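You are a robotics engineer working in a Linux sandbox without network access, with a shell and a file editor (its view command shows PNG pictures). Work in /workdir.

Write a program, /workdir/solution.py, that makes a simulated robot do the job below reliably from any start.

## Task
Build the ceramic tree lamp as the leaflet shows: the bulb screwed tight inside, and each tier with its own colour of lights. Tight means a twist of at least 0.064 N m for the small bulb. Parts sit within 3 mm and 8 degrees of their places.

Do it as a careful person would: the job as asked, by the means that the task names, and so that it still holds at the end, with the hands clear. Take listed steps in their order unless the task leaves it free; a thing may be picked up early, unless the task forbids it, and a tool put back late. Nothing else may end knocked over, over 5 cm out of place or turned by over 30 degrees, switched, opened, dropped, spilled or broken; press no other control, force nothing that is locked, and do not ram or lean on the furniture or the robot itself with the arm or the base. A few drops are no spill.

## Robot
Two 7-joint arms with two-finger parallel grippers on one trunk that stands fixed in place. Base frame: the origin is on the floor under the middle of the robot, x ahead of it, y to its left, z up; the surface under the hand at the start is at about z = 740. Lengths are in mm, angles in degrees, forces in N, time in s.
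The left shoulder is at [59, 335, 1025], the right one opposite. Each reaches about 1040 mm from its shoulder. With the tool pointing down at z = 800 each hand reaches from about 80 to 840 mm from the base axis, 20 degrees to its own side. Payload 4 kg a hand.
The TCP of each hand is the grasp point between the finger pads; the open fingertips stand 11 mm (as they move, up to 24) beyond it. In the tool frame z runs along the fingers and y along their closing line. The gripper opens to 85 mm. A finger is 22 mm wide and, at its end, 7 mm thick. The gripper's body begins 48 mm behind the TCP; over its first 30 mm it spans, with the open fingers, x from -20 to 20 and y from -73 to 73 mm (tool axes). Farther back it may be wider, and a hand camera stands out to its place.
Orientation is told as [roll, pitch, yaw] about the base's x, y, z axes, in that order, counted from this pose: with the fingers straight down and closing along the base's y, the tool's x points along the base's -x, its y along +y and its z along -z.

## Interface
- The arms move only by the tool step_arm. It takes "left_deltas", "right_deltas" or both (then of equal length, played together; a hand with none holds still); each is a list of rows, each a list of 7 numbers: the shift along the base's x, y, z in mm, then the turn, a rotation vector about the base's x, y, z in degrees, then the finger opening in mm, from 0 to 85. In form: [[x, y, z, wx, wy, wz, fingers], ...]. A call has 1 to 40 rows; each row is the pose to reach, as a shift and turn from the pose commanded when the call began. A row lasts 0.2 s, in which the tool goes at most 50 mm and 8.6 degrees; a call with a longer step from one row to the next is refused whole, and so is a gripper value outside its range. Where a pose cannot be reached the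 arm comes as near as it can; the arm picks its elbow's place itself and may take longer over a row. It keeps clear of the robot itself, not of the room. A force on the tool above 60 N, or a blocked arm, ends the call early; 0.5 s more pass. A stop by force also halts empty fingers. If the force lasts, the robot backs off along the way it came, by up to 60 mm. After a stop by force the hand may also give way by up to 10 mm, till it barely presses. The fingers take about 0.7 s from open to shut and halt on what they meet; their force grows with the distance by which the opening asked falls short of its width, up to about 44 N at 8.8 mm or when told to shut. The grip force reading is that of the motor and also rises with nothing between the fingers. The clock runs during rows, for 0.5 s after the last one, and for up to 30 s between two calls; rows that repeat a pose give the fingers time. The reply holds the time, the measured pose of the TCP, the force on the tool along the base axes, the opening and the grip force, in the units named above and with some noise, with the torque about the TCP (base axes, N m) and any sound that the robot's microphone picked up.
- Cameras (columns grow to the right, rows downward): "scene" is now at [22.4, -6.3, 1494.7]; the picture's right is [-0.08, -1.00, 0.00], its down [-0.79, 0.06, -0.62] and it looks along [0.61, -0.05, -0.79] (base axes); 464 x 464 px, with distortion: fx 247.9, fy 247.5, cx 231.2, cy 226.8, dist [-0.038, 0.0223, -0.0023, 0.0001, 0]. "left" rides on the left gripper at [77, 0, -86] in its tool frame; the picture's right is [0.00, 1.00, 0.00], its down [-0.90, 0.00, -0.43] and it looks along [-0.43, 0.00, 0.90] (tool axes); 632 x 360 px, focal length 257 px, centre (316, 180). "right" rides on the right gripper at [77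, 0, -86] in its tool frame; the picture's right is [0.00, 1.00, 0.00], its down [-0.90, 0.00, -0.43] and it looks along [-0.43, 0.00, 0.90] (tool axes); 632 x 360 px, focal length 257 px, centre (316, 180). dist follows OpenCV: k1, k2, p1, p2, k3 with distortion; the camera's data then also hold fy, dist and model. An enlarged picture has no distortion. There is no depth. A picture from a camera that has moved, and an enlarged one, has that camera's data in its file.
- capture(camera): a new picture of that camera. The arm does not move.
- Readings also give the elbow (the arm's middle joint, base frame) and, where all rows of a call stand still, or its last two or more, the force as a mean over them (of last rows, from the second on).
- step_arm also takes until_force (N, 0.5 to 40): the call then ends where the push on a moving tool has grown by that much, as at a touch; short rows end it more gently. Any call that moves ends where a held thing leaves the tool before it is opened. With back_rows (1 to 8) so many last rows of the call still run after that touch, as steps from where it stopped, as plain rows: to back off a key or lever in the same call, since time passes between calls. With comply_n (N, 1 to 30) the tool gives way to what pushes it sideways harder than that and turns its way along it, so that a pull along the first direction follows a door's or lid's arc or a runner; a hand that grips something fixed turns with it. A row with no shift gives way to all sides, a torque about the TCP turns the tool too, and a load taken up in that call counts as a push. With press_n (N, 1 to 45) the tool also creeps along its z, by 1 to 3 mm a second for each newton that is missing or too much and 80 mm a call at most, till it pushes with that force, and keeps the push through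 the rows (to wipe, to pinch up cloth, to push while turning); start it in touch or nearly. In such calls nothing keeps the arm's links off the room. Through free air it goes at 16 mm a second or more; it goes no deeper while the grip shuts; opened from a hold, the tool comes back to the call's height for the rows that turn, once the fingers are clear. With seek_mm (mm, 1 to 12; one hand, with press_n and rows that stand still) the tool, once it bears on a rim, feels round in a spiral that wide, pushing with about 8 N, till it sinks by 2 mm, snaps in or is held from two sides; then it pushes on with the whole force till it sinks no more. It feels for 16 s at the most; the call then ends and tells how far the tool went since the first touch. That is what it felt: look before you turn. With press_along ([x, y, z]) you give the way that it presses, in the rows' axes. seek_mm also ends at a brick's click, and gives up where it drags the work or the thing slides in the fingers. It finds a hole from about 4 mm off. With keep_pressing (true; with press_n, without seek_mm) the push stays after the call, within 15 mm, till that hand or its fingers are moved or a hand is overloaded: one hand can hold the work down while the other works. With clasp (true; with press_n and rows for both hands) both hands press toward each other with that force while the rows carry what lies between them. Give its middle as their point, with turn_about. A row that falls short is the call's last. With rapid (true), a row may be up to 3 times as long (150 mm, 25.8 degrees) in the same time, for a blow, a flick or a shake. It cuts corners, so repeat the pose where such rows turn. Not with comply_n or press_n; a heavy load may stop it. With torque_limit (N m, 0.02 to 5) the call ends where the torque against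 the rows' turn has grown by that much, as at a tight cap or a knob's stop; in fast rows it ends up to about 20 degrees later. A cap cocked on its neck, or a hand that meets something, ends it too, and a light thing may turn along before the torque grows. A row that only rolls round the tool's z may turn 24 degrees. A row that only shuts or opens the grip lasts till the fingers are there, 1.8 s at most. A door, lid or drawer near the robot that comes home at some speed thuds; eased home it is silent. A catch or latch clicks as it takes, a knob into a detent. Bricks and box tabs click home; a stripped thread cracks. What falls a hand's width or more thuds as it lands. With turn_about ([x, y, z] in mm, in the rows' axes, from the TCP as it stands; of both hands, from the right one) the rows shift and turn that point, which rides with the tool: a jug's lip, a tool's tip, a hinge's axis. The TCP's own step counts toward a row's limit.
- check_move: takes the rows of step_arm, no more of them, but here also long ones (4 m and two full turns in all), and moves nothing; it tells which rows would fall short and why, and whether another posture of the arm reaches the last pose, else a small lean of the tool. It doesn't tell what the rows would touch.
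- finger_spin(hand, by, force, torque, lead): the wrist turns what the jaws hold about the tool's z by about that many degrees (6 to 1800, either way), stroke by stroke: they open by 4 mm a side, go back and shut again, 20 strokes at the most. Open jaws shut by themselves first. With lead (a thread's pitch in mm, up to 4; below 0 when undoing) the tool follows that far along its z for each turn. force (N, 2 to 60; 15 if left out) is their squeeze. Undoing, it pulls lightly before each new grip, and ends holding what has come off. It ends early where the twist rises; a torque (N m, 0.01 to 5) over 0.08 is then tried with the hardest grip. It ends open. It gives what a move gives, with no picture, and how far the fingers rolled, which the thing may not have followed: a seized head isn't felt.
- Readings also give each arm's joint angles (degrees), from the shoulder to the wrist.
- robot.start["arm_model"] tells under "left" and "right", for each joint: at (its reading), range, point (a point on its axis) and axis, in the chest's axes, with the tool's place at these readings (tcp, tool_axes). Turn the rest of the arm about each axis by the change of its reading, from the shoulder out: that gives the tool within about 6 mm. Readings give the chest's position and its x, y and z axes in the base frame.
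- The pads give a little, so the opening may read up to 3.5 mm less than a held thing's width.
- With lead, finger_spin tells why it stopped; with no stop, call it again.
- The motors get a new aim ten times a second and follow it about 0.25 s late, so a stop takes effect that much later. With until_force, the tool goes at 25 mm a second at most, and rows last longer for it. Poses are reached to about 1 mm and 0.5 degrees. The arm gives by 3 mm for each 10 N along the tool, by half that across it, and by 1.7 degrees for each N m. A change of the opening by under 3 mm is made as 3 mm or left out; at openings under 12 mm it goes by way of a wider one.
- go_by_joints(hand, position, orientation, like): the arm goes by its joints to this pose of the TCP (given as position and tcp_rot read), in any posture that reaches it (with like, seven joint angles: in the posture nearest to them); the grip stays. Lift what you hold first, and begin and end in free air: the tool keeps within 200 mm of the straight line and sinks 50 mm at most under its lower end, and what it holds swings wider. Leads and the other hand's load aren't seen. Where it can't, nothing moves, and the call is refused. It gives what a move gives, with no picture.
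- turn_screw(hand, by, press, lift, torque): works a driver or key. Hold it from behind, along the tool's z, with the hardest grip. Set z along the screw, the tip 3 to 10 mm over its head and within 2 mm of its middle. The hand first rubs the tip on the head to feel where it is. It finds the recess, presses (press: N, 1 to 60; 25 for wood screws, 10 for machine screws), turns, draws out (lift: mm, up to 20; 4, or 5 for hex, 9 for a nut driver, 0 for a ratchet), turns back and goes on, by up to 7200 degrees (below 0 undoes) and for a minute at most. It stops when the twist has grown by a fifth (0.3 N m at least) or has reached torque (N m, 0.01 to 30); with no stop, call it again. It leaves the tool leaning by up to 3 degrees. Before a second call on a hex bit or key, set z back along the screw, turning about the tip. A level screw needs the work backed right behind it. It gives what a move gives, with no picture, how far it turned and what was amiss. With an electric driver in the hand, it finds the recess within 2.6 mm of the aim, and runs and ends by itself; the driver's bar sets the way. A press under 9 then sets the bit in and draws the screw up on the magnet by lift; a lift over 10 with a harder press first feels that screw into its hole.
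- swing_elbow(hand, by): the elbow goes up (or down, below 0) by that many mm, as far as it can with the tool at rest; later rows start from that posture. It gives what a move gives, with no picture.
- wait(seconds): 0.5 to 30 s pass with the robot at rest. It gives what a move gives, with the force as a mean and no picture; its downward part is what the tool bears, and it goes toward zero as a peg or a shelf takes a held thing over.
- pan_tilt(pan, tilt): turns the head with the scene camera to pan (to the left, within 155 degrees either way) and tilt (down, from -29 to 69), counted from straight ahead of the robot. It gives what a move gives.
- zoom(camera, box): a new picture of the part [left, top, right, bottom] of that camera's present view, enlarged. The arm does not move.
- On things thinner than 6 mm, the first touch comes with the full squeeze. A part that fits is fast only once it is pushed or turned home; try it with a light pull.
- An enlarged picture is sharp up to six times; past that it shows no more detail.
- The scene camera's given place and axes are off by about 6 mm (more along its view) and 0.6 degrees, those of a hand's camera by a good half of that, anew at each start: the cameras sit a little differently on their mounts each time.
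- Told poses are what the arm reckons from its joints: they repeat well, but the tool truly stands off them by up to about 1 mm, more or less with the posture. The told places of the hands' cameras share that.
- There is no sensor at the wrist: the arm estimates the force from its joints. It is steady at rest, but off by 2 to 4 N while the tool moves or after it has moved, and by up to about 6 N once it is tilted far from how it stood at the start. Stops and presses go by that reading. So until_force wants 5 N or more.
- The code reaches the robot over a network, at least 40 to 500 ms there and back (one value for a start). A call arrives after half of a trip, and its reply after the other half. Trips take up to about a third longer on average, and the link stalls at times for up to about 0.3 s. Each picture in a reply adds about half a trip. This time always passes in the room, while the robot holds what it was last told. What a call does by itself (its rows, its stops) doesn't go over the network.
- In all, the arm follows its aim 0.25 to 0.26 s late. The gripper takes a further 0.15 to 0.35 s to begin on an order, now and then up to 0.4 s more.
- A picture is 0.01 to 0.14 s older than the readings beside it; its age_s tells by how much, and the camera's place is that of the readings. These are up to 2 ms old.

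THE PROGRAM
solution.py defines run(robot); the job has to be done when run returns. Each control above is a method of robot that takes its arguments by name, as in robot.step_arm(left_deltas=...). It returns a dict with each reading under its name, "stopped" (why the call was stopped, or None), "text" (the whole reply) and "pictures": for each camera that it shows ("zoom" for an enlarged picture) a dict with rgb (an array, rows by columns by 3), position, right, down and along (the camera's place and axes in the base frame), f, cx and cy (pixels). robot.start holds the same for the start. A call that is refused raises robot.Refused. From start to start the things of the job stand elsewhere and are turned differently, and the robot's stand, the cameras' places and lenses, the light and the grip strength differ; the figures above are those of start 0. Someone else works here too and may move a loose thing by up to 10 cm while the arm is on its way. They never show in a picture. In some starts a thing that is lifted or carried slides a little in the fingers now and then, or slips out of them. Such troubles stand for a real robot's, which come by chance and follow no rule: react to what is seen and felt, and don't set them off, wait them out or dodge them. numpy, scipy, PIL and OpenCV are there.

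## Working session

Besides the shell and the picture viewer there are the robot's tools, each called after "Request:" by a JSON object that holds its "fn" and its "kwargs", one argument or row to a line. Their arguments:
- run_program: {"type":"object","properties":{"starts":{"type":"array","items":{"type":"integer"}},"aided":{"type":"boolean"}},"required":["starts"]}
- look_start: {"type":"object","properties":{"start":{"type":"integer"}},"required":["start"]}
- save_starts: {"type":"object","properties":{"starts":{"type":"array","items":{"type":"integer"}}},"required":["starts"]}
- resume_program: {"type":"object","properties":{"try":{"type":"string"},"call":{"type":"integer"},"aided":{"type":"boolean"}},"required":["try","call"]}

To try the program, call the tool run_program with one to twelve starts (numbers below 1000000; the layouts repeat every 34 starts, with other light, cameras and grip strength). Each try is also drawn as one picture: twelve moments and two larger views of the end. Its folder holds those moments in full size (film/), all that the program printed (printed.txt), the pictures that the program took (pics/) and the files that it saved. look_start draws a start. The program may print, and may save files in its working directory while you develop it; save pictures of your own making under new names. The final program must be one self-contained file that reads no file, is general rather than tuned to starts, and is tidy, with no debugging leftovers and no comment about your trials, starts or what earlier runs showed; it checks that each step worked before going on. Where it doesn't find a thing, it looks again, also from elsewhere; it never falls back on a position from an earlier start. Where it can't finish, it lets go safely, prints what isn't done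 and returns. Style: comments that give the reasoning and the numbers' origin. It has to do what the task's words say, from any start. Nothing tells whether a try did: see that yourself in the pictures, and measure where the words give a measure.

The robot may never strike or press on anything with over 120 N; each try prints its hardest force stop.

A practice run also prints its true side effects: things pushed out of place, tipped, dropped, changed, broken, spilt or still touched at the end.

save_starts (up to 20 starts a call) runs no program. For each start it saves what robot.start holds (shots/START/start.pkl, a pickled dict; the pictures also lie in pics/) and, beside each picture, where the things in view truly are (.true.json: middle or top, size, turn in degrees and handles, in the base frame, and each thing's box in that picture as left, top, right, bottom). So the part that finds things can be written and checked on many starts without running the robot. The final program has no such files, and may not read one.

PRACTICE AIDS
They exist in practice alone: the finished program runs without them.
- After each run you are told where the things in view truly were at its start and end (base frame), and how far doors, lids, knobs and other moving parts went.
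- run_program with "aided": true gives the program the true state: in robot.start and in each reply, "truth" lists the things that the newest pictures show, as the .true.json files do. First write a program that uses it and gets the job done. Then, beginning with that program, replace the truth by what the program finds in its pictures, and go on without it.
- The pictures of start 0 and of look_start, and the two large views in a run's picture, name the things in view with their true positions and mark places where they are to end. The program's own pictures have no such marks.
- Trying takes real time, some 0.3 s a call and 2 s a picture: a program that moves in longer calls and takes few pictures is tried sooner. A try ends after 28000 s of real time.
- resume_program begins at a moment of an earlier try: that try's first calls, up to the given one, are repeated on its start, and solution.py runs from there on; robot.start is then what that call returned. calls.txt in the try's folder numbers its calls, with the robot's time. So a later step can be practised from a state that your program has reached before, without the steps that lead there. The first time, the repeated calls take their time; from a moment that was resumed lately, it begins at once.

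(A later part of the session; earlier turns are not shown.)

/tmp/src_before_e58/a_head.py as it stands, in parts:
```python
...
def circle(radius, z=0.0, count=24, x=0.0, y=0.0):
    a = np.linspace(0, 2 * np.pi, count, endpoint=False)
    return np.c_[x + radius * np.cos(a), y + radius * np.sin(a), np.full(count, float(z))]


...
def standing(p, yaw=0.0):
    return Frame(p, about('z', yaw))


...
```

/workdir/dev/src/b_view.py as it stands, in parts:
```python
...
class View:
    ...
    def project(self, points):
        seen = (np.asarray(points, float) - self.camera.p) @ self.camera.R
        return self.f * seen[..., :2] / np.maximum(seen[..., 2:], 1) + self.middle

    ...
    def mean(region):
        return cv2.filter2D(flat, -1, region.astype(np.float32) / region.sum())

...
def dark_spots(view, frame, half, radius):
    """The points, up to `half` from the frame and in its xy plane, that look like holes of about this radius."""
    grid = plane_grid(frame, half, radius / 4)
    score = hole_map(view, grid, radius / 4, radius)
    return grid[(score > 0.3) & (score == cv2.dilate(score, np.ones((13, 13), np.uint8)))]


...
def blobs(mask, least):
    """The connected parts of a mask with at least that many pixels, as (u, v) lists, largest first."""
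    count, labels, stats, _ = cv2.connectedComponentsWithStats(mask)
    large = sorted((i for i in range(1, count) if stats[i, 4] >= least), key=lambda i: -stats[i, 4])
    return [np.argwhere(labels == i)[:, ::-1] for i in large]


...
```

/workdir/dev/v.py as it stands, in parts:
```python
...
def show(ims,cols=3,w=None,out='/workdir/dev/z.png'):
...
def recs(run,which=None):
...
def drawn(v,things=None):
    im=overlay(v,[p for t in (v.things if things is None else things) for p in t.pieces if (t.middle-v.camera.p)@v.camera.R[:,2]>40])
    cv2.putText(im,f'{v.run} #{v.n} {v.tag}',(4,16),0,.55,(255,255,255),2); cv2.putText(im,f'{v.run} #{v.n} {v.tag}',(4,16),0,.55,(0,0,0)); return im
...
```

Request:
{"fn": "run_program", "kwargs": {
  "starts": [374,375,376,377,378,379,380,381,382,383,384,385]
}}

```text
start 374: the program ran to its end; ended at 500 s after 258 calls; force stops 0; side effects: none; picture: runs/030_start374/film.png
truly, at the start (base frame, mm): lamp base middle [698.0, -122.0, 763.0], turned -134.0 degrees; large tree tier middle [857.0, 6.0, 770.0], turned 5.0 degrees; red twist light middle [422.0, -84.0, 758.0], turned 122.0 degrees; red twist light middle [637.0, -239.0, 758.0], turned -33.0 degrees; red twist light middle [756.0, 132.0, 758.0], turned -130.0 degrees; red twist light middle [805.0, 167.0, 758.0], turned 35.0 degrees; medium tree tier middle [573.0, -322.0, 769.0], turned 138.0 degrees; yellow twist light middle [783.0, -202.0, 758.0], turned -106.0 degrees; yellow twist light middle [704.0, -246.0, 758.0], turned -66.0 degrees; yellow twist light middle [366.0, -132.0, 758.0], turned 110.0 degrees; yellow twist light middle [513.0, -232.0, 758.0], turned 171.0 degrees; small tree tier middle [385.0, -220.0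, 768.0], turned 39.0 degrees; blue twist light middle [588.0, 15.0, 765.0], turned -135.0 degrees; blue twist light middle [450.0, -327.0, 758.0], turned -145.0 degrees; blue twist light middle [611.0, -174.0, 758.0], turned -149.0 degrees; blue twist light middle [568.0, -184.0, 758.0], turned -42.0 degrees
truly, at the end (base frame, mm): lamp base middle [698.0, -124.0, 763.0], turned -136.0 degrees; large tree tier middle [732.0, -129.0, 825.0], turned 46.0 degrees; red twist light middle [422.0, -84.0, 758.0], turned 122.0 degrees; red twist light middle [637.0, -239.0, 758.0], turned -33.0 degrees; red twist light middle [756.0, 132.0, 758.0], turned -130.0 degrees; red twist light middle [805.0, 167.0, 758.0], turned 35.0 degrees; medium tree tier middle [573.0, -322.0, 769.0], turned 138.0 degrees; yellow twist light middle [783.0, -202.0, 758.0], turned -106.0 degrees; yellow twist light middle [704.0, -246.0, 758.0], turned -66.0 degrees; yellow twist light middle [366.0, -132.0, 758.0], turned 110.0 degrees; yellow twist light middle [513.0, -232.0, 758.0], turned 171.0 degrees; small tree tier middle [385.0, -220.0, 768.0], turned 39.0 degrees; blue twist light middle [527.0, -46.0, 765.0], turned -165.0 degrees; blue twist light middle [450.0, -327.0, 758.0], turned -145.0 degrees; blue twist light middle [611.0, -174.0, 758.0], turned -149.0 degrees; blue twist light middle [568.0, -184.0, 758.0], turned -42.0 degrees

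start 375: the program ran to its end; ended at 929 s after 570 calls; force stops 0; side effects: none; picture: runs/030_start375/film.png
truly, at the start (base frame, mm): lamp base middle [721.0, -227.0, 763.0], turned -39.0 degrees; large tree tier middle [865.0, -80.0, 770.0], turned 42.0 degrees; red twist light middle [694.0, 72.0, 758.0], turned -16.0 degrees; red twist light middle [508.0, -63.0, 758.0], turned 168.0 degrees; red twist light middle [455.0, -136.0, 758.0], turned -176.0 degrees; red twist light middle [627.0, -176.0, 758.0], turned -147.0 degrees; medium tree tier middle [556.0, -350.0, 769.0], turned 148.0 degrees; yellow twist light middle [546.0, -18.0, 758.0], turned 104.0 degrees; yellow twist light middle [392.0, -179.0, 758.0], turned -74.0 degrees; yellow twist light middle [585.0, -8.0, 758.0], turned -23.0 degrees; yellow twist light middle [616.0, -258.0, 758.0], turned 114.0 degrees; small tree tier middle [358.0, -308.0, 768.0], turned -134.0 degrees; blue twist light middle [689.0, 124.0, 758.0], turned 21.0 degrees; blue twist light middle [331.0, -238.0, 758.0], turned 65.0 degrees; blue twist light middle [754.0, 106.0, 758.0], turned -158.0 degrees; blue twist light middle [494.0, -430.0, 758.0], turned 144.0 degrees
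truly, at the end (base frame, mm): lamp base middle [727.0, -220.0, 763.0], turned -88.0 degrees; large tree tier middle [727.0, -220.0, 804.0], turned 92.0 degrees; red twist light middle [797.0, -218.0, 801.0], turned -46.0 degrees; red twist light middle [725.0, -150.0, 801.0], turned 106.0 degrees; red twist light middle [730.0, -290.0, 801.0], turned 168.0 degrees; red twist light middle [657.0, -222.0, 801.0], turned -145.0 degrees; medium tree tier middle [727.0, -221.0, 851.0], turned -178.0 degrees; yellow twist light middle [692.0, -258.0, 849.0], turned 118.0 degrees; yellow twist light middle [690.0, -185.0, 849.0], turned -119.0 degrees; yellow twist light middle [765.0, -257.0, 849.0], turned -22.0 degrees; yellow twist light middle [763.0, -182.0, 849.0], turned 99.0 degrees; small tree tier middle [587.0, -229.0, 765.0], turned 75.0 degrees; blue twist light middle [689.0, 124.0, 758.0], turned 21.0 degrees; blue twist light middle [331.0, -238.0, 758.0], turned 65.0 degrees; blue twist light middle [754.0, 106.0, 758.0], turned -158.0 degrees; blue twist light middle [494.0, -430.0, 758.0], turned 144.0 degrees

start 376: the program ran to its end; ended at 747 s after 448 calls; force stops 0; side effects: none; picture: runs/030_start376/film.png
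truly, at the start (base frame, mm): lamp base middle [689.0, -187.0, 763.0], turned -135.0 degrees; large tree tier middle [852.0, -88.0, 770.0], turned -134.0 degrees; red twist light middle [775.0, 142.0, 758.0], turned 101.0 degrees; red twist light middle [474.0, -91.0, 758.0], turned 55.0 degrees; red twist light middle [352.0, -287.0, 758.0], turned 6.0 degrees; red twist light middle [807.0, -198.0, 758.0], turned -80.0 degrees; medium tree tier middle [573.0, -301.0, 769.0], turned -127.0 degrees; yellow twist light middle [729.0, -287.0, 758.0], turned 75.0 degrees; yellow twist light middle [624.0, 49.0, 758.0], turned 87.0 degrees; yellow twist light middle [587.0, -173.0, 758.0], turned 115.0 degrees; yellow twist light middle [540.0, -28.0, 758.0], turned 155.0 degrees; small tree tier middle [433.0, -356.0, 768.0], turned -64.0 degrees; blue twist light middle [577.0, 11.0, 758.0], turned -101.0 degrees; blue twist light middle [366.0, -223.0, 758.0], turned -52.0 degrees; blue twist light middle [428.0, -247.0, 758.0], turned 85.0 degrees; blue twist light middle [389.0, -203.0, 758.0], turned -74.0 degrees
truly, at the end (base frame, mm): lamp base middle [689.0, -189.0, 763.0], turned -137.0 degrees; large tree tier middle [689.0, -189.0, 804.0], turned -138.0 degrees; red twist light middle [735.0, -241.0, 801.0], turned 40.0 degrees; red twist light middle [635.0, -237.0, 803.0], turned 65.0 degrees; red twist light middle [643.0, -136.0, 801.0], turned -44.0 degrees; red twist light middle [741.0, -143.0, 801.0], turned -56.0 degrees; medium tree tier middle [628.0, -245.0, 808.0], turned -67.0 degrees; yellow twist light middle [528.0, -116.0, 765.0], turned 75.0 degrees; yellow twist light middle [624.0, 49.0, 758.0], turned 87.0 degrees; yellow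 twist light middle [680.0, -26.0, 765.0], turned 130.0 degrees; yellow twist light middle [540.0, -28.0, 758.0], turned 155.0 degrees; small tree tier middle [511.0, -391.0, 768.0], turned -69.0 degrees; blue twist light middle [577.0, 11.0, 758.0], turned -101.0 degrees; blue twist light middle [366.0, -223.0, 758.0], turned -52.0 degrees; blue twist light middle [428.0, -247.0, 758.0], turned 85.0 degrees; blue twist light middle [389.0, -203.0, 758.0], turned -74.0 degrees

start 377: the program ran to its end; ended at 1315 s after 816 calls; force stops 0; side effects: none; picture: runs/030_start377/film.png
truly, at the start (base frame, mm): lamp base middle [715.0, -133.0, 763.0], turned -142.0 degrees; large tree tier middle [859.0, 0.0, 770.0], turned 25.0 degrees; red twist light middle [477.0, -42.0, 758.0], turned -88.0 degrees; red twist light middle [602.0, 93.0, 758.0], turned -167.0 degrees; red twist light middle [512.0, 3.0, 758.0], turned -106.0 degrees; red twist light middle [654.0, 156.0, 758.0], turned 10.0 degrees; medium tree tier middle [594.0, -248.0, 769.0], turned -141.0 degrees; yellow twist light middle [540.0, 21.0, 758.0], turned -53.0 degrees; yellow twist light middle [651.0, -42.0, 758.0], turned 141.0 degrees; yellow twist light middle [411.0, -89.0, 758.0], turned 109.0 degrees; yellow twist light middle [747.0, 123.0, 758.0], turned 158.0 degrees; small tree tier middle [407.0, -225.0, 768.0], turned -47.0 degrees; blue twist light middle [715.0, 144.0, 758.0], turned -122.0 degrees; blue twist light middle [395.0, -141.0, 758.0], turned 51.0 degrees; blue twist light middle [744.0, 223.0, 758.0], turned 12.0 degrees; blue twist light middle [528.0, -107.0, 765.0], turned -135.0 degrees
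truly, at the end (base frame, mm): lamp base middle [715.0, -133.0, 763.0], turned -152.0 degrees; large tree tier middle [715.0, -133.0, 804.0], turned -63.0 degrees; red twist light middle [653.0, -164.0, 801.0], turned -42.0 degrees; red twist light middle [684.0, -70.0, 801.0], turned 178.0 degrees; red twist light middle [747.0, -195.0, 801.0], turned -136.0 degrees; red twist light middle [778.0, -101.0, 801.0], turned 58.0 degrees; medium tree tier middle [715.0, -133.0, 851.0], turned -153.0 degrees; yellow twist light middle [765.0, -150.0, 849.0], turned -26.0 degrees; yellow twist light middle [698.0, -185.0, 851.0], turned 80.0 degrees; yellow twist light middle [664.0, -117.0, 851.0], turned 109.0 degrees; yellow twist light middle [732.0, -83.0, 849.0], turned -180.0 degrees; small tree tier middle [673.0, -155.0, 883.0], turned -63.0 degrees; blue twist light middle [715.0, 144.0, 758.0], turned -122.0 degrees; blue twist light middle [395.0, -141.0, 758.0], turned 51.0 degrees; blue twist light middle [744.0, 223.0, 758.0], turned 12.0 degrees; blue twist light middle [527.0, -107.0, 765.0], turned -135.0 degrees

start 378: the program ran to its end; ended at 665 s after 272 calls; force stops 0; side effects: none; picture: runs/030_start378/film.png
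truly, at the start (base frame, mm): lamp base middle [605.0, -176.0, 763.0], turned 49.0 degrees; large tree tier middle [775.0, -8.0, 770.0], turned -128.0 degrees; red twist light middle [634.0, 118.0, 758.0], turned -61.0 degrees; red twist light middle [303.0, -119.0, 758.0], turned 51.0 degrees; red twist light middle [669.0, -99.0, 758.0], turned 70.0 degrees; red twist light middle [514.0, -117.0, 758.0], turned 131.0 degrees; medium tree tier middle [457.0, -368.0, 769.0], turned 137.0 degrees; yellow twist light middle [614.0, -31.0, 758.0], turned -80.0 degrees; yellow twist light middle [317.0, -312.0, 758.0], turned 97.0 degrees; yellow twist light middle [451.0, 22.0, 758.0], turned -96.0 degrees; yellow twist light middle [668.0, 75.0, 758.0], turned 121.0 degrees; small tree tier middle [267.0, -221.0, 768.0], turned -29.0 degrees; blue twist light middle [456.0, -182.0, 758.0], turned 66.0 degrees; blue twist light middle [390.0, -283.0, 758.0], turned 174.0 degrees; blue twist light middle [509.0, -241.0, 758.0], turned -178.0 degrees; blue twist light middle [424.0, -1.0, 758.0], turned -151.0 degrees
truly, at the end (base frame, mm): lamp base middle [604.0, -175.0, 763.0], turned 38.0 degrees; large tree tier middle [652.0, -100.0, 794.0], turned -140.0 degrees; red twist light middle [634.0, 118.0, 758.0], turned -61.0 degrees; red twist light middle [303.0, -119.0, 758.0], turned 51.0 degrees; red twist light middle [674.0, -14.0, 746.0], turned 76.0 degrees; red twist light middle [514.0, -117.0, 758.0], turned 131.0 degrees; medium tree tier middle [457.0, -368.0, 769.0], turned 137.0 degrees; yellow twist light middle [614.0, -31.0, 758.0], turned -80.0 degrees; yellow twist light middle [317.0, -312.0, 758.0], turned 97.0 degrees; yellow twist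 light middle [451.0, 22.0, 758.0], turned -96.0 degrees; yellow twist light middle [668.0, 75.0, 758.0], turned 121.0 degrees; small tree tier middle [267.0, -221.0, 768.0], turned -29.0 degrees; blue twist light middle [456.0, -182.0, 758.0], turned 66.0 degrees; blue twist light middle [390.0, -283.0, 758.0], turned 174.0 degrees; blue twist light middle [509.0, -241.0, 758.0], turned -178.0 degrees; blue twist light middle [424.0, -1.0, 758.0], turned -151.0 degrees

start 379: the program ran to its end; ended at 602 s after 281 calls; force stops 0; side effects: none; picture: runs/030_start379/film.png
truly, at the start (base frame, mm): lamp base middle [619.0, -244.0, 763.0], turned -136.0 degrees; large tree tier middle [783.0, -140.0, 770.0], turned -146.0 degrees; red twist light middle [616.0, 59.0, 758.0], turned -106.0 degrees; red twist light middle [399.0, -167.0, 758.0], turned -6.0 degrees; red twist light middle [694.0, -357.0, 758.0], turned 168.0 degrees; red twist light middle [344.0, -263.0, 758.0], turned 81.0 degrees; medium tree tier middle [494.0, -436.0, 769.0], turned 133.0 degrees; yellow twist light middle [466.0, -106.0, 758.0], turned 28.0 degrees; yellow twist light middle [568.0, 1.0, 758.0], turned -102.0 degrees; small tree tier middle [379.0, -328.0, 768.0], turned -135.0 degrees; blue twist light middle [701.0, 93.0, 758.0], turned 155.0 degrees; blue twist light middle [528.0, -46.0, 758.0], turned 65.0 degrees; blue twist light middle [597.0, 25.0, 758.0], turned 103.0 degrees; blue twist light middle [515.0, -76.0, 758.0], turned -176.0 degrees; tree tip middle [765.0, 43.0, 761.0], turned -122.0 degrees; star middle [438.0, -236.0, 774.0], turned -135.0 degrees
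truly, at the end (base frame, mm): lamp base middle [618.0, -244.0, 763.0], turned -139.0 degrees; large tree tier middle [775.0, -130.0, 770.0], turned 8.0 degrees; red twist light middle [616.0, 59.0, 758.0], turned -106.0 degrees; red twist light middle [399.0, -167.0, 758.0], turned -6.0 degrees; red twist light middle [694.0, -357.0, 758.0], turned 168.0 degrees; red twist light middle [344.0, -263.0, 758.0], turned 81.0 degrees; medium tree tier middle [692.0, -213.0, 818.0], turned 174.0 degrees; yellow twist light middle [466.0, -106.0, 758.0], turned 28.0 degrees; yellow twist light middle [281.0, -311.0, 758.0], turned 49.0 degrees; yellow twist light middle [314.0, -292.0, 758.0], turned 33.0 degrees; yellow twist light middle [568.0, 1.0, 758.0], turned -102.0 degrees; small tree tier middle [379.0, -328.0, 768.0], turned -135.0 degrees; blue twist light middle [701.0, 93.0, 758.0], turned 155.0 degrees; blue twist light middle [528.0, -46.0, 758.0], turned 65.0 degrees; blue twist light middle [597.0, 25.0, 758.0], turned 103.0 degrees; blue twist light middle [515.0, -76.0, 758.0], turned -176.0 degrees

start 380: the program ran to its end; ended at 732 s after 411 calls; force stops 0; side effects: none; picture: runs/030_start380/film.png
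truly, at the start (base frame, mm): lamp base middle [654.0, -81.0, 763.0], turned -135.0 degrees; large tree tier middle [818.0, 53.0, 770.0], turned -130.0 degrees; red twist light middle [669.0, 217.0, 758.0], turned 34.0 degrees; red twist light middle [305.0, -181.0, 758.0], turned -99.0 degrees; red twist light middle [379.0, -118.0, 758.0], turned 32.0 degrees; red twist light middle [416.0, -162.0, 758.0], turned -91.0 degrees; medium tree tier middle [563.0, -225.0, 769.0], turned -134.0 degrees; yellow twist light middle [387.0, -43.0, 758.0], turned 91.0 degrees; yellow twist light middle [537.0, 103.0, 758.0], turned 122.0 degrees; yellow twist light middle [601.0, 164.0, 758.0], turned 158.0 degrees; yellow twist light middle [644.0, 81.0, 765.0], turned -135.0 degrees; small tree tier middle [403.0, -265.0, 768.0], turned -110.0 degrees; blue twist light middle [723.0, 150.0, 758.0], turned 55.0 degrees; blue twist light middle [471.0, -162.0, 758.0], turned -158.0 degrees; blue twist light middle [695.0, 192.0, 758.0], turned -28.0 degrees; blue twist light middle [775.0, -126.0, 758.0], turned 81.0 degrees
truly, at the end (base frame, mm): lamp base middle [653.0, -79.0, 763.0], turned -142.0 degrees; large tree tier middle [653.0, -80.0, 804.0], turned -53.0 degrees; red twist light middle [611.0, -24.0, 801.0], turned 3.0 degrees; red twist light middle [597.0, -122.0, 801.0], turned 179.0 degrees; red twist light middle [695.0, -135.0, 801.0], turned -28.0 degrees; red twist light middle [708.0, -37.0, 801.0], turned 102.0 degrees; medium tree tier middle [480.0, -160.0, 773.0], turned -7.0 degrees; yellow twist light middle [387.0, -43.0, 758.0], turned 91.0 degrees; yellow twist light middle [537.0, 103.0, 758.0], turned 122.0 degrees; yellow twist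 light middle [601.0, 164.0, 758.0], turned 158.0 degrees; yellow twist light middle [644.0, 81.0, 765.0], turned -135.0 degrees; small tree tier middle [403.0, -265.0, 768.0], turned -110.0 degrees; blue twist light middle [723.0, 150.0, 758.0], turned 55.0 degrees; blue twist light middle [380.0, -201.0, 746.0], turned -86.0 degrees; blue twist light middle [695.0, 192.0, 758.0], turned -28.0 degrees; blue twist light middle [775.0, -126.0, 758.0], turned 81.0 degrees

start 381: the program ran to its end; ended at 460 s after 198 calls; force stops 0; side effects: none; picture: runs/030_start381/film.png
truly, at the start (base frame, mm): lamp base middle [689.0, -258.0, 763.0], turned -135.0 degrees; large tree tier middle [836.0, -138.0, 770.0], turned 41.0 degrees; red twist light middle [657.0, 17.0, 758.0], turned -115.0 degrees; red twist light middle [558.0, -330.0, 758.0], turned 47.0 degrees; red twist light middle [766.0, 70.0, 758.0], turned -126.0 degrees; medium tree tier middle [616.0, -408.0, 769.0], turned -48.0 degrees; yellow twist light middle [568.0, -281.0, 758.0], turned 132.0 degrees; yellow twist light middle [575.0, -507.0, 758.0], turned 108.0 degrees; yellow twist light middle [391.0, -261.0, 758.0], turned -12.0 degrees; yellow twist light middle [680.0, -96.0, 765.0], turned -135.0 degrees; small tree tier middle [402.0, -384.0, 768.0], turned 175.0 degrees; blue twist light middle [343.0, -307.0, 758.0], turned -131.0 degrees; blue twist light middle [593.0, -44.0, 758.0], turned 160.0 degrees; blue twist light middle [726.0, 40.0, 758.0], turned -53.0 degrees; blue twist light middle [314.0, -346.0, 758.0], turned -40.0 degrees; tree tip middle [780.0, 3.0, 761.0], turned -147.0 degrees
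truly, at the end (base frame, mm): lamp base middle [690.0, -257.0, 763.0], turned -137.0 degrees; large tree tier middle [738.0, -237.0, 816.0], turned 51.0 degrees; red twist light middle [782.0, -330.0, 758.0], turned 87.0 degrees; red twist light middle [657.0, 17.0, 758.0], turned -115.0 degrees; red twist light middle [558.0, -330.0, 758.0], turned 47.0 degrees; red twist light middle [766.0, 70.0, 758.0], turned -126.0 degrees; medium tree tier middle [616.0, -408.0, 769.0], turned -48.0 degrees; yellow twist light middle [568.0, -281.0, 758.0], turned 132.0 degrees; yellow twist light middle [575.0, -507.0, 758.0], turned 108.0 degrees; yellow twist light middle [391.0, -261.0, 758.0], turned -12.0 degrees; yellow twist light middle [680.0, -96.0, 765.0], turned -135.0 degrees; small tree tier middle [402.0, -384.0, 768.0], turned 175.0 degrees; blue twist light middle [343.0, -307.0, 758.0], turned -131.0 degrees; blue twist light middle [593.0, -44.0, 758.0], turned 160.0 degrees; blue twist light middle [726.0, 40.0, 758.0], turned -53.0 degrees; blue twist light middle [314.0, -346.0, 758.0], turned -40.0 degrees

start 382: the program ran to its end; ended at 988 s after 598 calls; force stops 0; side effects: lamp yellow on the floor; lamp blue on the floor; picture: runs/030_start382/film.png
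truly, at the start (base frame, mm): lamp base middle [581.0, -146.0, 763.0], turned -132.0 degrees; large tree tier middle [758.0, -31.0, 770.0], turned -177.0 degrees; red twist light middle [404.0, -13.0, 758.0], turned 105.0 degrees; red twist light middle [630.0, -259.0, 758.0], turned 76.0 degrees; red twist light middle [651.0, 69.0, 758.0], turned 137.0 degrees; red twist light middle [299.0, -136.0, 758.0], turned 74.0 degrees; medium tree tier middle [431.0, -321.0, 769.0], turned -40.0 degrees; yellow twist light middle [536.0, 89.0, 758.0], turned -159.0 degrees; yellow twist light middle [630.0, 161.0, 758.0], turned 103.0 degrees; yellow twist light middle [729.0, 143.0, 758.0], turned -2.0 degrees; small tree tier middle [314.0, -251.0, 768.0], turned -132.0 degrees; blue twist light middle [482.0, -21.0, 765.0], turned -135.0 degrees; blue twist light middle [563.0, -285.0, 758.0], turned 69.0 degrees; blue twist light middle [450.0, 22.0, 758.0], turned 85.0 degrees; blue twist light middle [384.0, -47.0, 758.0], turned -80.0 degrees; tree tip middle [682.0, 103.0, 761.0], turned -135.0 degrees
truly, at the end (base frame, mm): lamp base middle [580.0, -145.0, 763.0], turned -134.0 degrees; large tree tier middle [580.0, -145.0, 804.0], turned -134.0 degrees; red twist light middle [629.0, -95.0, 801.0], turned 106.0 degrees; red twist light middle [532.0, -195.0, 801.0], turned 66.0 degrees; red twist light middle [631.0, -194.0, 801.0], turned 64.0 degrees; red twist light middle [530.0, -96.0, 801.0], turned 44.0 degrees; medium tree tier middle [581.0, -145.0, 851.0], turned -44.0 degrees; yellow twist light middle [579.0, -93.0, 849.0], turned 155.0 degrees; yellow twist light middle [268.0, -1.0, 6.0], turned -47.0 degrees; yellow twist light middle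 [582.0, -197.0, 849.0], turned -74.0 degrees; yellow twist light middle [632.0, -144.0, 849.0], turned -44.0 degrees; small tree tier middle [470.0, -181.0, 767.0], turned 4.0 degrees; blue twist light middle [482.0, -20.0, 765.0], turned -135.0 degrees; blue twist light middle [563.0, -285.0, 758.0], turned 69.0 degrees; blue twist light middle [450.0, 22.0, 758.0], turned 85.0 degrees; blue twist light middle [440.0, -204.0, 6.0], turned -151.0 degrees

start 383: the program ran to its end; ended at 583 s after 279 calls; force stops 0; side effects: none; picture: runs/030_start383/film.png
truly, at the start (base frame, mm): lamp base middle [605.0, -112.0, 763.0], turned -130.0 degrees; large tree tier middle [776.0, -4.0, 770.0], turned -140.0 degrees; red twist light middle [654.0, 146.0, 758.0], turned -139.0 degrees; red twist light middle [631.0, -253.0, 758.0], turned 46.0 degrees; red twist light middle [395.0, -200.0, 758.0], turned -83.0 degrees; medium tree tier middle [506.0, -254.0, 769.0], turned -134.0 degrees; yellow twist light middle [442.0, 6.0, 758.0], turned 162.0 degrees; yellow twist light middle [477.0, 39.0, 758.0], turned -104.0 degrees; yellow twist light middle [383.0, -40.0, 758.0], turned -44.0 degrees; yellow twist light middle [828.0, 94.0, 758.0], turned 140.0 degrees; small tree tier middle [374.0, -302.0, 768.0], turned -131.0 degrees; blue twist light middle [668.0, 216.0, 758.0], turned -59.0 degrees; blue twist light middle [507.0, 80.0, 758.0], turned -29.0 degrees; tree tip middle [710.0, 121.0, 761.0], turned -145.0 degrees; star middle [403.0, -130.0, 774.0], turned -135.0 degrees; small bulb middle [750.0, -164.0, 751.0], turned -135.0 degrees
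truly, at the end (base frame, mm): lamp base middle [603.0, -112.0, 763.0], turned -139.0 degrees; large tree tier middle [684.0, -70.0, 793.0], turned -130.0 degrees; red twist light middle [654.0, 146.0, 758.0], turned -139.0 degrees; red twist light middle [631.0, -253.0, 758.0], turned 46.0 degrees; red twist light middle [395.0, -200.0, 758.0], turned -83.0 degrees; red twist light middle [318.0, -172.0, 758.0], turned -105.0 degrees; medium tree tier middle [506.0, -254.0, 769.0], turned -134.0 degrees; yellow twist light middle [442.0, 6.0, 758.0], turned 162.0 degrees; yellow twist light middle [477.0, 39.0, 758.0], turned -104.0 degrees; yellow twist light middle [383.0, -40.0, 758.0], turned -44.0 degrees; yellow twist light middle [828.0, 94.0, 758.0], turned 140.0 degrees; small tree tier middle [374.0, -302.0, 768.0], turned -131.0 degrees; blue twist light middle [668.0, 216.0, 758.0], turned -59.0 degrees; blue twist light middle [507.0, 80.0, 758.0], turned -29.0 degrees; blue twist light middle [337.0, -208.0, 758.0], turned -12.0 degrees; blue twist light middle [346.0, -152.0, 758.0], turned 28.0 degrees

start 384: the program ran to its end; ended at 648 s after 286 calls; force stops 0; side effects: none; picture: runs/030_start384/film.png
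truly, at the start (base frame, mm): lamp base middle [577.0, -80.0, 763.0], turned -136.0 degrees; large tree tier middle [747.0, 25.0, 770.0], turned 66.0 degrees; red twist light middle [401.0, 22.0, 758.0], turned -114.0 degrees; red twist light middle [452.0, 20.0, 765.0], turned -135.0 degrees; red twist light middle [441.0, 87.0, 758.0], turned 90.0 degrees; medium tree tier middle [477.0, -272.0, 769.0], turned 131.0 degrees; yellow twist light middle [540.0, 187.0, 758.0], turned -159.0 degrees; yellow twist light middle [447.0, -152.0, 758.0], turned -37.0 degrees; yellow twist light middle [494.0, -121.0, 758.0], turned -140.0 degrees; small tree tier middle [317.0, -190.0, 768.0], turned -138.0 degrees; blue twist light middle [690.0, -120.0, 758.0], turned 128.0 degrees; blue twist light middle [428.0, -176.0, 758.0], turned -148.0 degrees; blue twist light middle [681.0, 223.0, 758.0], turned 75.0 degrees; tree tip middle [641.0, 184.0, 761.0], turned 133.0 degrees; star middle [368.0, -95.0, 774.0], turned -135.0 degrees; small bulb middle [618.0, 246.0, 751.0], turned -132.0 degrees
truly, at the end (base frame, mm): lamp base middle [577.0, -78.0, 763.0], turned -152.0 degrees; large tree tier middle [646.0, -58.0, 812.0], turned 23.0 degrees; red twist light middle [401.0, 22.0, 758.0], turned -114.0 degrees; red twist light middle [370.0, -9.0, 758.0], turned 19.0 degrees; red twist light middle [452.0, 20.0, 765.0], turned -135.0 degrees; red twist light middle [441.0, 87.0, 758.0], turned 90.0 degrees; medium tree tier middle [477.0, -272.0, 769.0], turned 131.0 degrees; yellow twist light middle [540.0, 187.0, 758.0], turned -159.0 degrees; yellow twist light middle [447.0, -152.0, 758.0], turned -37.0 degrees; yellow twist light middle [494.0, -121.0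, 758.0], turned -140.0 degrees; small tree tier middle [317.0, -190.0, 768.0], turned -138.0 degrees; blue twist light middle [690.0, -120.0, 758.0], turned 128.0 degrees; blue twist light middle [428.0, -176.0, 758.0], turned -148.0 degrees; blue twist light middle [681.0, 223.0, 758.0], turned 75.0 degrees; blue twist light middle [305.0, -74.0, 758.0], turned 139.0 degrees; tree tip middle [641.0, 184.0, 761.0], turned 133.0 degrees

start 385: the program ran to its end; ended at 1041 s after 490 calls; force stops 0; side effects: none; picture: runs/030_start385/film.png
truly, at the start (base frame, mm): lamp base middle [468.0, 267.0, 763.0], turned -92.0 degrees; large tree tier middle [523.0, 443.0, 770.0], turned -86.0 degrees; red twist light middle [466.0, 554.0, 758.0], turned 128.0 degrees; red twist light middle [597.0, 262.0, 758.0], turned 147.0 degrees; red twist light middle [258.0, 43.0, 758.0], turned -44.0 degrees; medium tree tier middle [497.0, 102.0, 769.0], turned -6.0 degrees; yellow twist light middle [398.0, 374.0, 758.0], turned -103.0 degrees; yellow twist light middle [247.0, 88.0, 758.0], turned 113.0 degrees; yellow twist light middle [255.0, 200.0, 758.0], turned 90.0 degrees; small tree tier middle [351.0, -4.0, 768.0], turned -84.0 degrees; blue twist light middle [290.0, -85.0, 758.0], turned 28.0 degrees; blue twist light middle [584.0, 213.0, 758.0], turned -156.0 degrees; blue twist light middle [439.0, -11.0, 758.0], turned -90.0 degrees; tree tip middle [373.0, 565.0, 761.0], turned 11.0 degrees; star middle [327.0, 93.0, 774.0], turned -90.0 degrees; small bulb middle [353.0, 486.0, 751.0], turned 164.0 degrees
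truly, at the end (base frame, mm): lamp base middle [470.0, 268.0, 763.0], turned -107.0 degrees; large tree tier middle [470.0, 268.0, 804.0], turned -108.0 degrees; red twist light middle [491.0, 334.0, 801.0], turned 148.0 degrees; red twist light middle [403.0, 289.0, 801.0], turned 103.0 degrees; red twist light middle [536.0, 246.0, 801.0], turned 30.0 degrees; red twist light middle [448.0, 201.0, 801.0], turned -71.0 degrees; medium tree tier middle [469.0, 268.0, 851.0], turned -109.0 degrees; yellow twist light middle [399.0, 429.0, 746.0], turned 25.0 degrees; yellow twist light middle [492.0, 221.0, 849.0], turned 110.0 degrees; yellow twist light middle [422.0, 245.0, 849.0], turned 164.0 degrees; yellow twist light middle [516.0, 290.0, 849.0], turned 137.0 degrees; small tree tier middle [351.0, -4.0, 768.0], turned -84.0 degrees; blue twist light middle [290.0, -85.0, 758.0], turned 28.0 degrees; blue twist light middle [584.0, 213.0, 758.0], turned -156.0 degrees; tree tip middle [373.0, 565.0, 761.0], turned 11.0 degrees; star middle [327.0, 93.0, 774.0], turned -90.0 degrees
```

```bash
cd /workdir; for s in 374 375 376 377 378 379 380 381 382 383 384 385; do echo "--- $s"; grep -e DROP -e " space " -e Trying -e Given -e HEARD -e "make room" -e "The lamp" runs/030_start$s/log.txt | grep -v "DROP plan" | sed -e 's/Trying again: //' -e 's/space \[[^]]*\]/space/' | cut -c1-110 | uniq -c -f2| sed 's/^ *//' | head -22; done
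```

```text
--- 374
1   371 DROP large tier 20 [713.8 -110.9 854.7]
1 the large tier has slipped out.
2   382   #18 space None
1   391   #20 space ([668.3 -18.0 803.1] 71.24)
1   405 make room blue light [527.4 -45.9 747.0] 111.06
8 no hand can bring the large tier to its place.
1 Given up: no hand can bring the large tier to its place.  Not on the lamp: large tier, red light, red light, r
--- 375
1 the large tier has slipped out.
2   328   #13 space None
1   339 make room tip [566.6 -241.6 740.0] 232.81
1   549 DROP medium tier 0 [727.7 -220.7 853.1]
1 the medium tier has slipped out.
1   560   #56 space None
1   564   #57 space ([728.4 -219.6 822.3] 0.72)
1   739 DROP small tier 60 [670.5 -233.6 891.7]
1 the small tier has slipped out.
1   749   #91 space None
1   753   #92 space ([650.8 -193.3 982.9] 72.94)
1 the small tier is not where it was.
1 the fingers did not close on the small tier.
1 the grip on the small tier has to be chosen anew.
1 the small tier is not where it was.
4 the grip on the small tier has to be chosen anew.
1 Given up: the grip on the small tier has to be chosen anew.  Not on the lamp: small tier, blue light, blue lig
--- 376
1   357 DROP large tier 12 [699.1 -182.9 853.9]
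1 the large tier has slipped out.
1   368   #13 space None
1   371   #14 space ([688.8 -187.7 774.2] 0.52)
1 something has been moved near the red light.
1   596 DROP medium tier 45 [656.3 -218.2 854.0]
1 the medium tier has slipped out.
1   607   #55 space None
1   610   #56 space ([618.5 -174.2 985.6] 72.52)
1 the medium tier is not where it was.
1   635 make room yellow light [527.2 -116.5 747.0] 135.90
1   671 make room yellow light [679.5 -25.6 747.0] 147.76
7 no hand can bring the medium tier to its place.
1 Given up: no hand can bring the medium tier to its place.  Not on the lamp: medium tier, yellow light, yellow 
--- 377
1   368 DROP large tier 20 [729.8 -118.4 854.9]
1 the large tier has slipped out.
1   379   #13 space None
1   384   #14 space ([713.4 -135.0 784.9] 5.43)
1   591 DROP medium tier 0 [714.3 -131.8 853.8]
1 the medium tier has slipped out.
1   601   #52 space None
1   604   #53 space ([713.6 -132.1 821.4] 0.33)
1 something has been moved near the small tier.
1   835 DROP small tier 30 [690.9 -146.4 893.1]
1 the small tier has slipped out.
1   846   #94 space None
1   849   #95 space ([774.0 -324.1 791.2] 69.25)
1 the small tier is not where it was.
6 no small tier is in sight.
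1 Given up: no small tier is in sight.  Not on the lamp: small tier, blue light, blue light, blue light, blue li
--- 378
1   382 DROP large tier 45 [636.6 -146.1 839.4]
1 the large tier has slipped out.
1   396   #13 space None
1   400   #14 space ([550.0 -119.2 856.2] 49.03)
1 the large tier is not where it was.
7 the base is not where it was.
1 Given up: the base is not where it was.  Not on the lamp: large tier, red light, red light, red light, red lig
--- 379
1   373 DROP large tier 12 [627.2 -237.5 842.0]
1 the large tier has slipped out.
2   384   #17 space None
1   394   #19 space ([663.7 -402.9 805.0] 59.31)
1   405 make room medium tier [782.2 -146.2 740.0] 151.83
1 the right arm stopped: stopped in row 3 (right hand): the arm was blocked; the commanded pose is now the measu
1   464 make room medium tier [782.2 -146.2 740.0] 151.83
1 the right arm stopped: stopped in row 3 (right hand): the arm was blocked; the commanded pose is now the measu
1   504 DROP medium tier 80 [690.1 -203.7 839.3]
1 the medium tier has slipped out.
1   514   #31 space None
1   517   #32 space ([701.3 -210.4 790.1] 17.22)
5 no hand can bring the large tier to its place.
1 Given up: no hand can bring the large tier to its place.  Not on the lamp: large tier, red light, red light, r
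--- 380
1   352 DROP large tier 80 [714.8 -30.4 854.9]
1 the large tier has slipped out.
1   364   #13 space None
1   368   #14 space ([736.4 -33.7 761.4] 15.14)
1   577 DROP medium tier 45 [631.0 -115.8 853.1]
1 the medium tier has slipped out.
2   588   #52 space None
1   597   #54 space ([600.8 -83.8 889.0] 51.73)
1 the medium tier is not where it was.
2 the grip on the medium tier has to be chosen anew.
1 the medium tier is not where it was.
1 the fingers met something on their way to the medium tier.
3 the grip on the medium tier has to be chosen anew.
1 Given up: the medium tier is not where it was.  Not on the lamp: medium tier, yellow light, yellow light, yell
--- 381
1   394 DROP large tier 45 [723.1 -229.6 853.8]
1 the large tier has slipped out.
2   405   #18 space None
1   414   #20 space ([681.0 -338.8 774.5] 27.06)
8 the right hand finds no place to look from.
1 Given up: the right hand finds no place to look from.  Not on the lamp: large tier, red light, red light, red 
--- 382
1   359 DROP large tier 6 [584.4 -142.4 854.3]
1 the large tier has slipped out.
1   369   #18 space None
1   373   #19 space ([580.3 -145.5 774.2] 0.10)
1   410 DROP red light 0 [629.0 -94.9 808.2]
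1 the red light has slipped out.
1   538 DROP medium tier 6 [576.6 -149.9 853.8]
1 the medium tier has slipped out.
1   549   #51 space None
1   552   #52 space ([574.1 -152.1 828.0] 14.51)
1   829 DROP small tier 12 [569.3 -150.0 892.5]
1   832    HEARD heard: thud, thud, thud
1 the small tier has slipped out.
1   839   #95 space None
1   842   #96 space ([585.1 -208.0 1002.3] 66.75)
2 the small tier is not where it was.
3 the grip on the small tier has to be chosen anew.
2 the small tier is not where it was.
1 the grip on the small tier has to be chosen anew.
1 Given up: the fingers met something on their way to the small tier.  Not on the lamp: small tier, blue light, 
--- 383
1   381 DROP large tier 80 [670.7 -70.0 854.3]
1 the large tier has slipped out.
1   392   #18 space None
1   395   #19 space ([588.8 -93.9 825.4] 70.83)
1 the large tier is not where it was.
1 the grip on the large tier has to be chosen anew.
1 the right arm stopped: stopped in row 2 (right hand): the held thing left the tool; the commanded pose is now 
1 the grip on the large tier has to be chosen anew.
1 the fingers met something on their way to the large tier.
1 the grip on the large tier has to be chosen anew.
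1 the fingers met something on their way to the large tier.
1 the grip on the large tier has to be chosen anew.
1 Given up: the fingers met something on their way to the large tier.  Not on the lamp: large tier, red light, r
--- 384
1   348 DROP large tier 30 [599.7 -61.6 843.7]
1 the large tier has slipped out.
1   361   #13 space None
1   365   #14 space ([433.9 -56.2 884.0] 53.29)
1 the large tier is not where it was.
7 the base is not where it was.
1 Given up: the base is not where it was.  Not on the lamp: large tier, red light, red light, red light, red lig
--- 385
1   358 DROP large tier 0 [468.3 267.1 855.3]
1 the large tier has slipped out.
1   370   #17 space None
1   374   #18 space ([469.8 267.1 773.9] 0.16)
1   529 DROP medium tier 6 [470.0 261.7 855.2]
1 the medium tier has slipped out.
1   540   #52 space None
1   543   #53 space ([466.8 256.8 827.4] 14.48)
1   607 DROP yellow light 60 [410.1 302.0 869.8]
1 the yellow light has slipped out.
9 no hand can bring the yellow light to its place.
1 Given up: no hand can bring the yellow light to its place.  Not on the lamp: yellow light, small tier, blue li
```

```bash
cd /workdir/dev; cat > t64.py <<'E'
from v import *
ims=[]
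for run,ns in [(374,(18,19,20)),(375,(13,91,92)),(376,(55,56)),(377,(94,95)),(378,(13,14)),(379,(17,19)),(381,(18,20))]:
    for v in recs(f'030_start{run}',ns):
        near=np.array([float(x) for x in v.info.split('[')[1].split(']')[0].split()])
        im=drawn(v,[]); n=0
        for r in (1.8,2.6):
            for s in dark_spots(v,standing(near),200,r): cv2.circle(im,tuple(int(x) for x in v.project(s)),6,(255,0,255),1); n+=1
        ims.append(im)
show(ims,4,500)
E
python3 t64.py
```

```text
(no output)
```

View /workdir/dev/z.png

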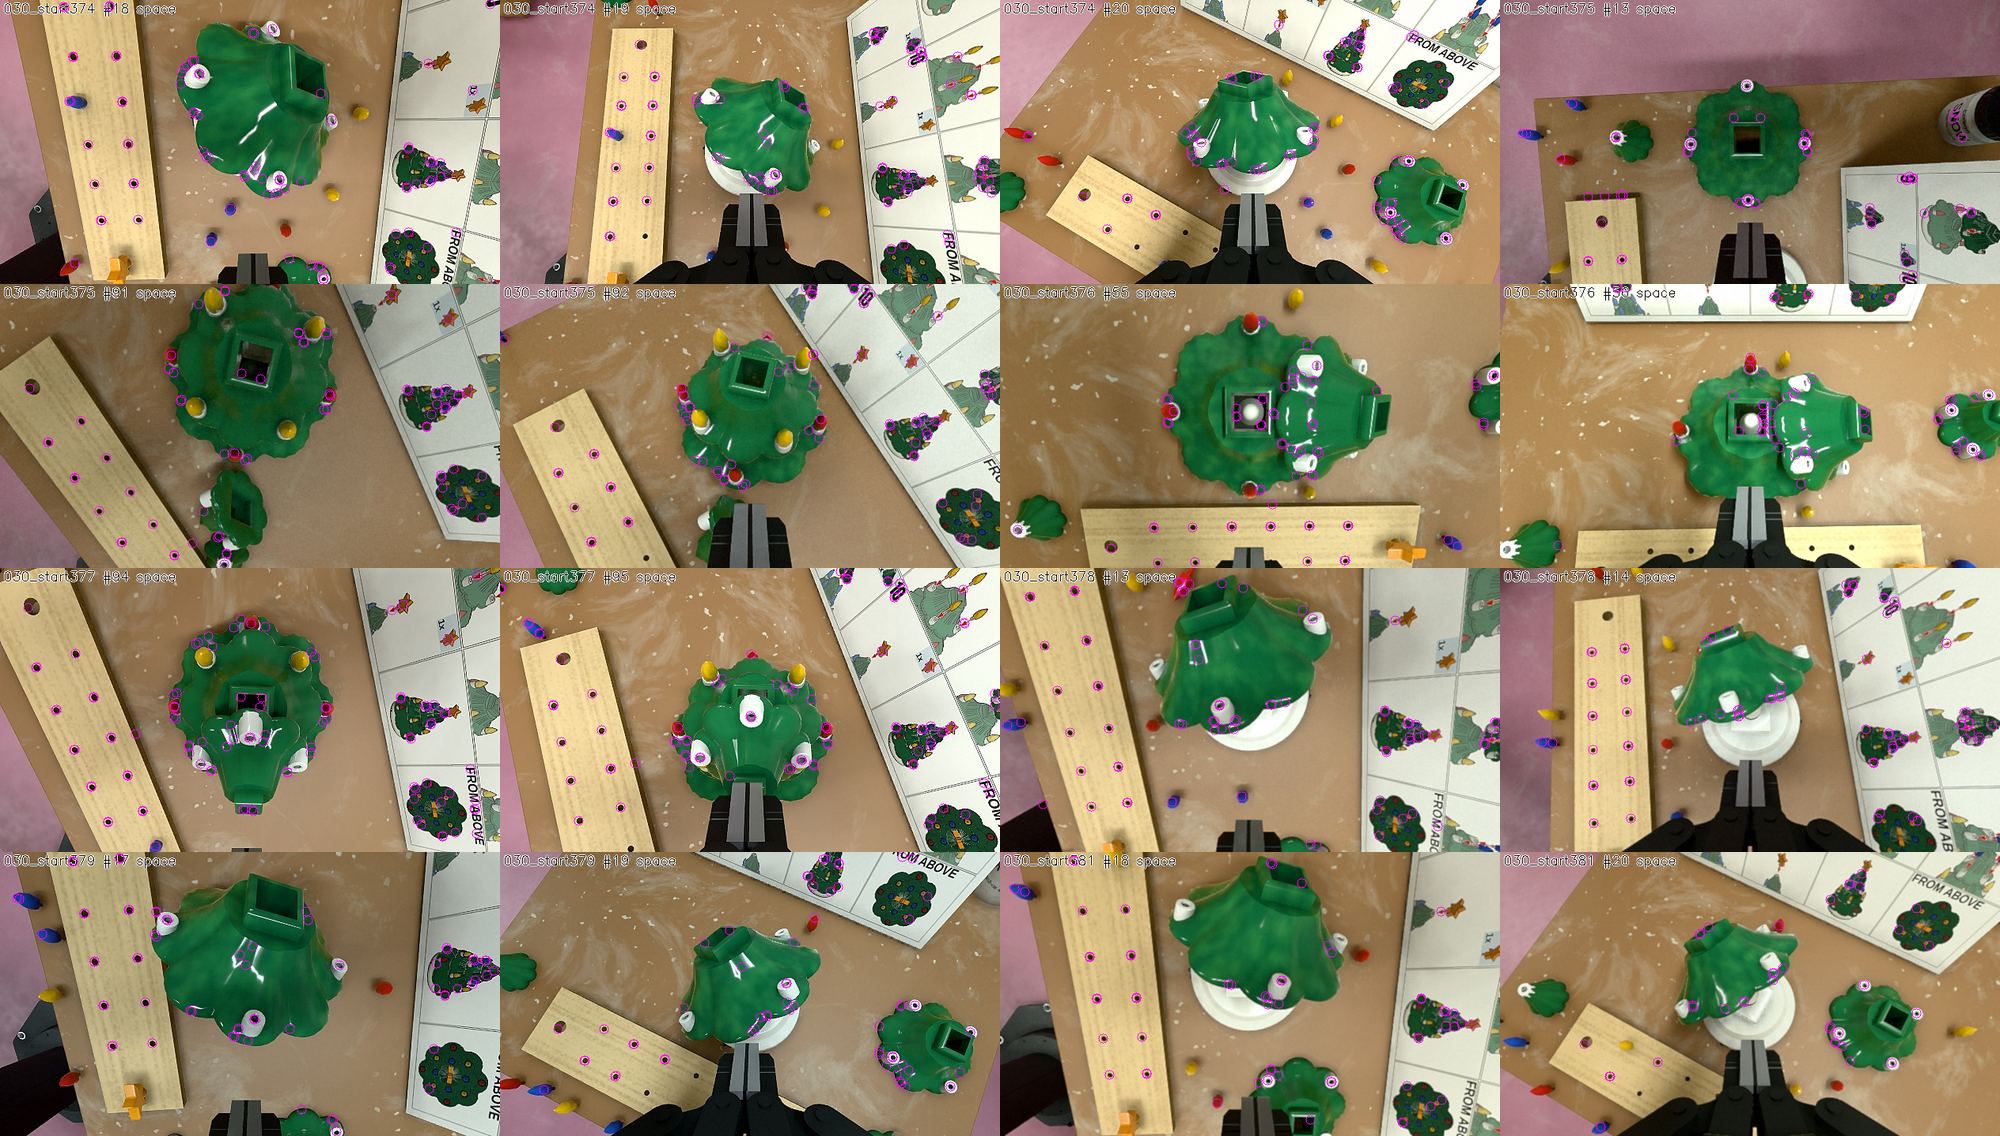

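```bash
cd /workdir/dev; cat > t65.py <<'E'
from v import *
import itertools
def white_spots(view, near):
    scale=view.scale(near)
    r,g,b=view.channels
    white=np.uint8((b>0.75*r)&(b>0.72*g)&(g>0.9*r)&(g>0.42*np.percentile(r[::4,::4],85))&(view.hidden==0))
    size=2*round(2.6*scale)+1
    disc=cv2.getStructuringElement(cv2.MORPH_ELLIPSE,(size,size))
    white=cv2.morphologyEx(cv2.morphologyEx(white,cv2.MORPH_OPEN,np.ones((3,3),np.uint8))|0,cv2.MORPH_CLOSE,disc)
    white=cv2.morphologyEx(white,cv2.MORPH_OPEN,disc)
    return [b.mean(0) for b in blobs(white,40*scale**2) if len(b)<500*scale**2],white
if __name__=='__main__':
  ims=[]
  for run,ns in [(374,(18,19,20)),(375,(13,91,92)),(376,(55,56)),(377,(94,95)),(378,(13,14)),(379,(17,19)),(381,(18,20))]:
    for v in recs(f'030_start{run}',ns):
        near=np.array([float(x) for x in v.info.split('[')[1].split(']')[0].split()])
        im=drawn(v,[]); sp,w=white_spots(v,near)
        im[w>0]=(255,128,255)
        for s in sp: cv2.circle(im,tuple(int(x) for x in s),3,(0,0,0),-1)
        ims.append(im)
  show(ims,4,500)
E
python3 t65.py
```

```text
(no output)
```

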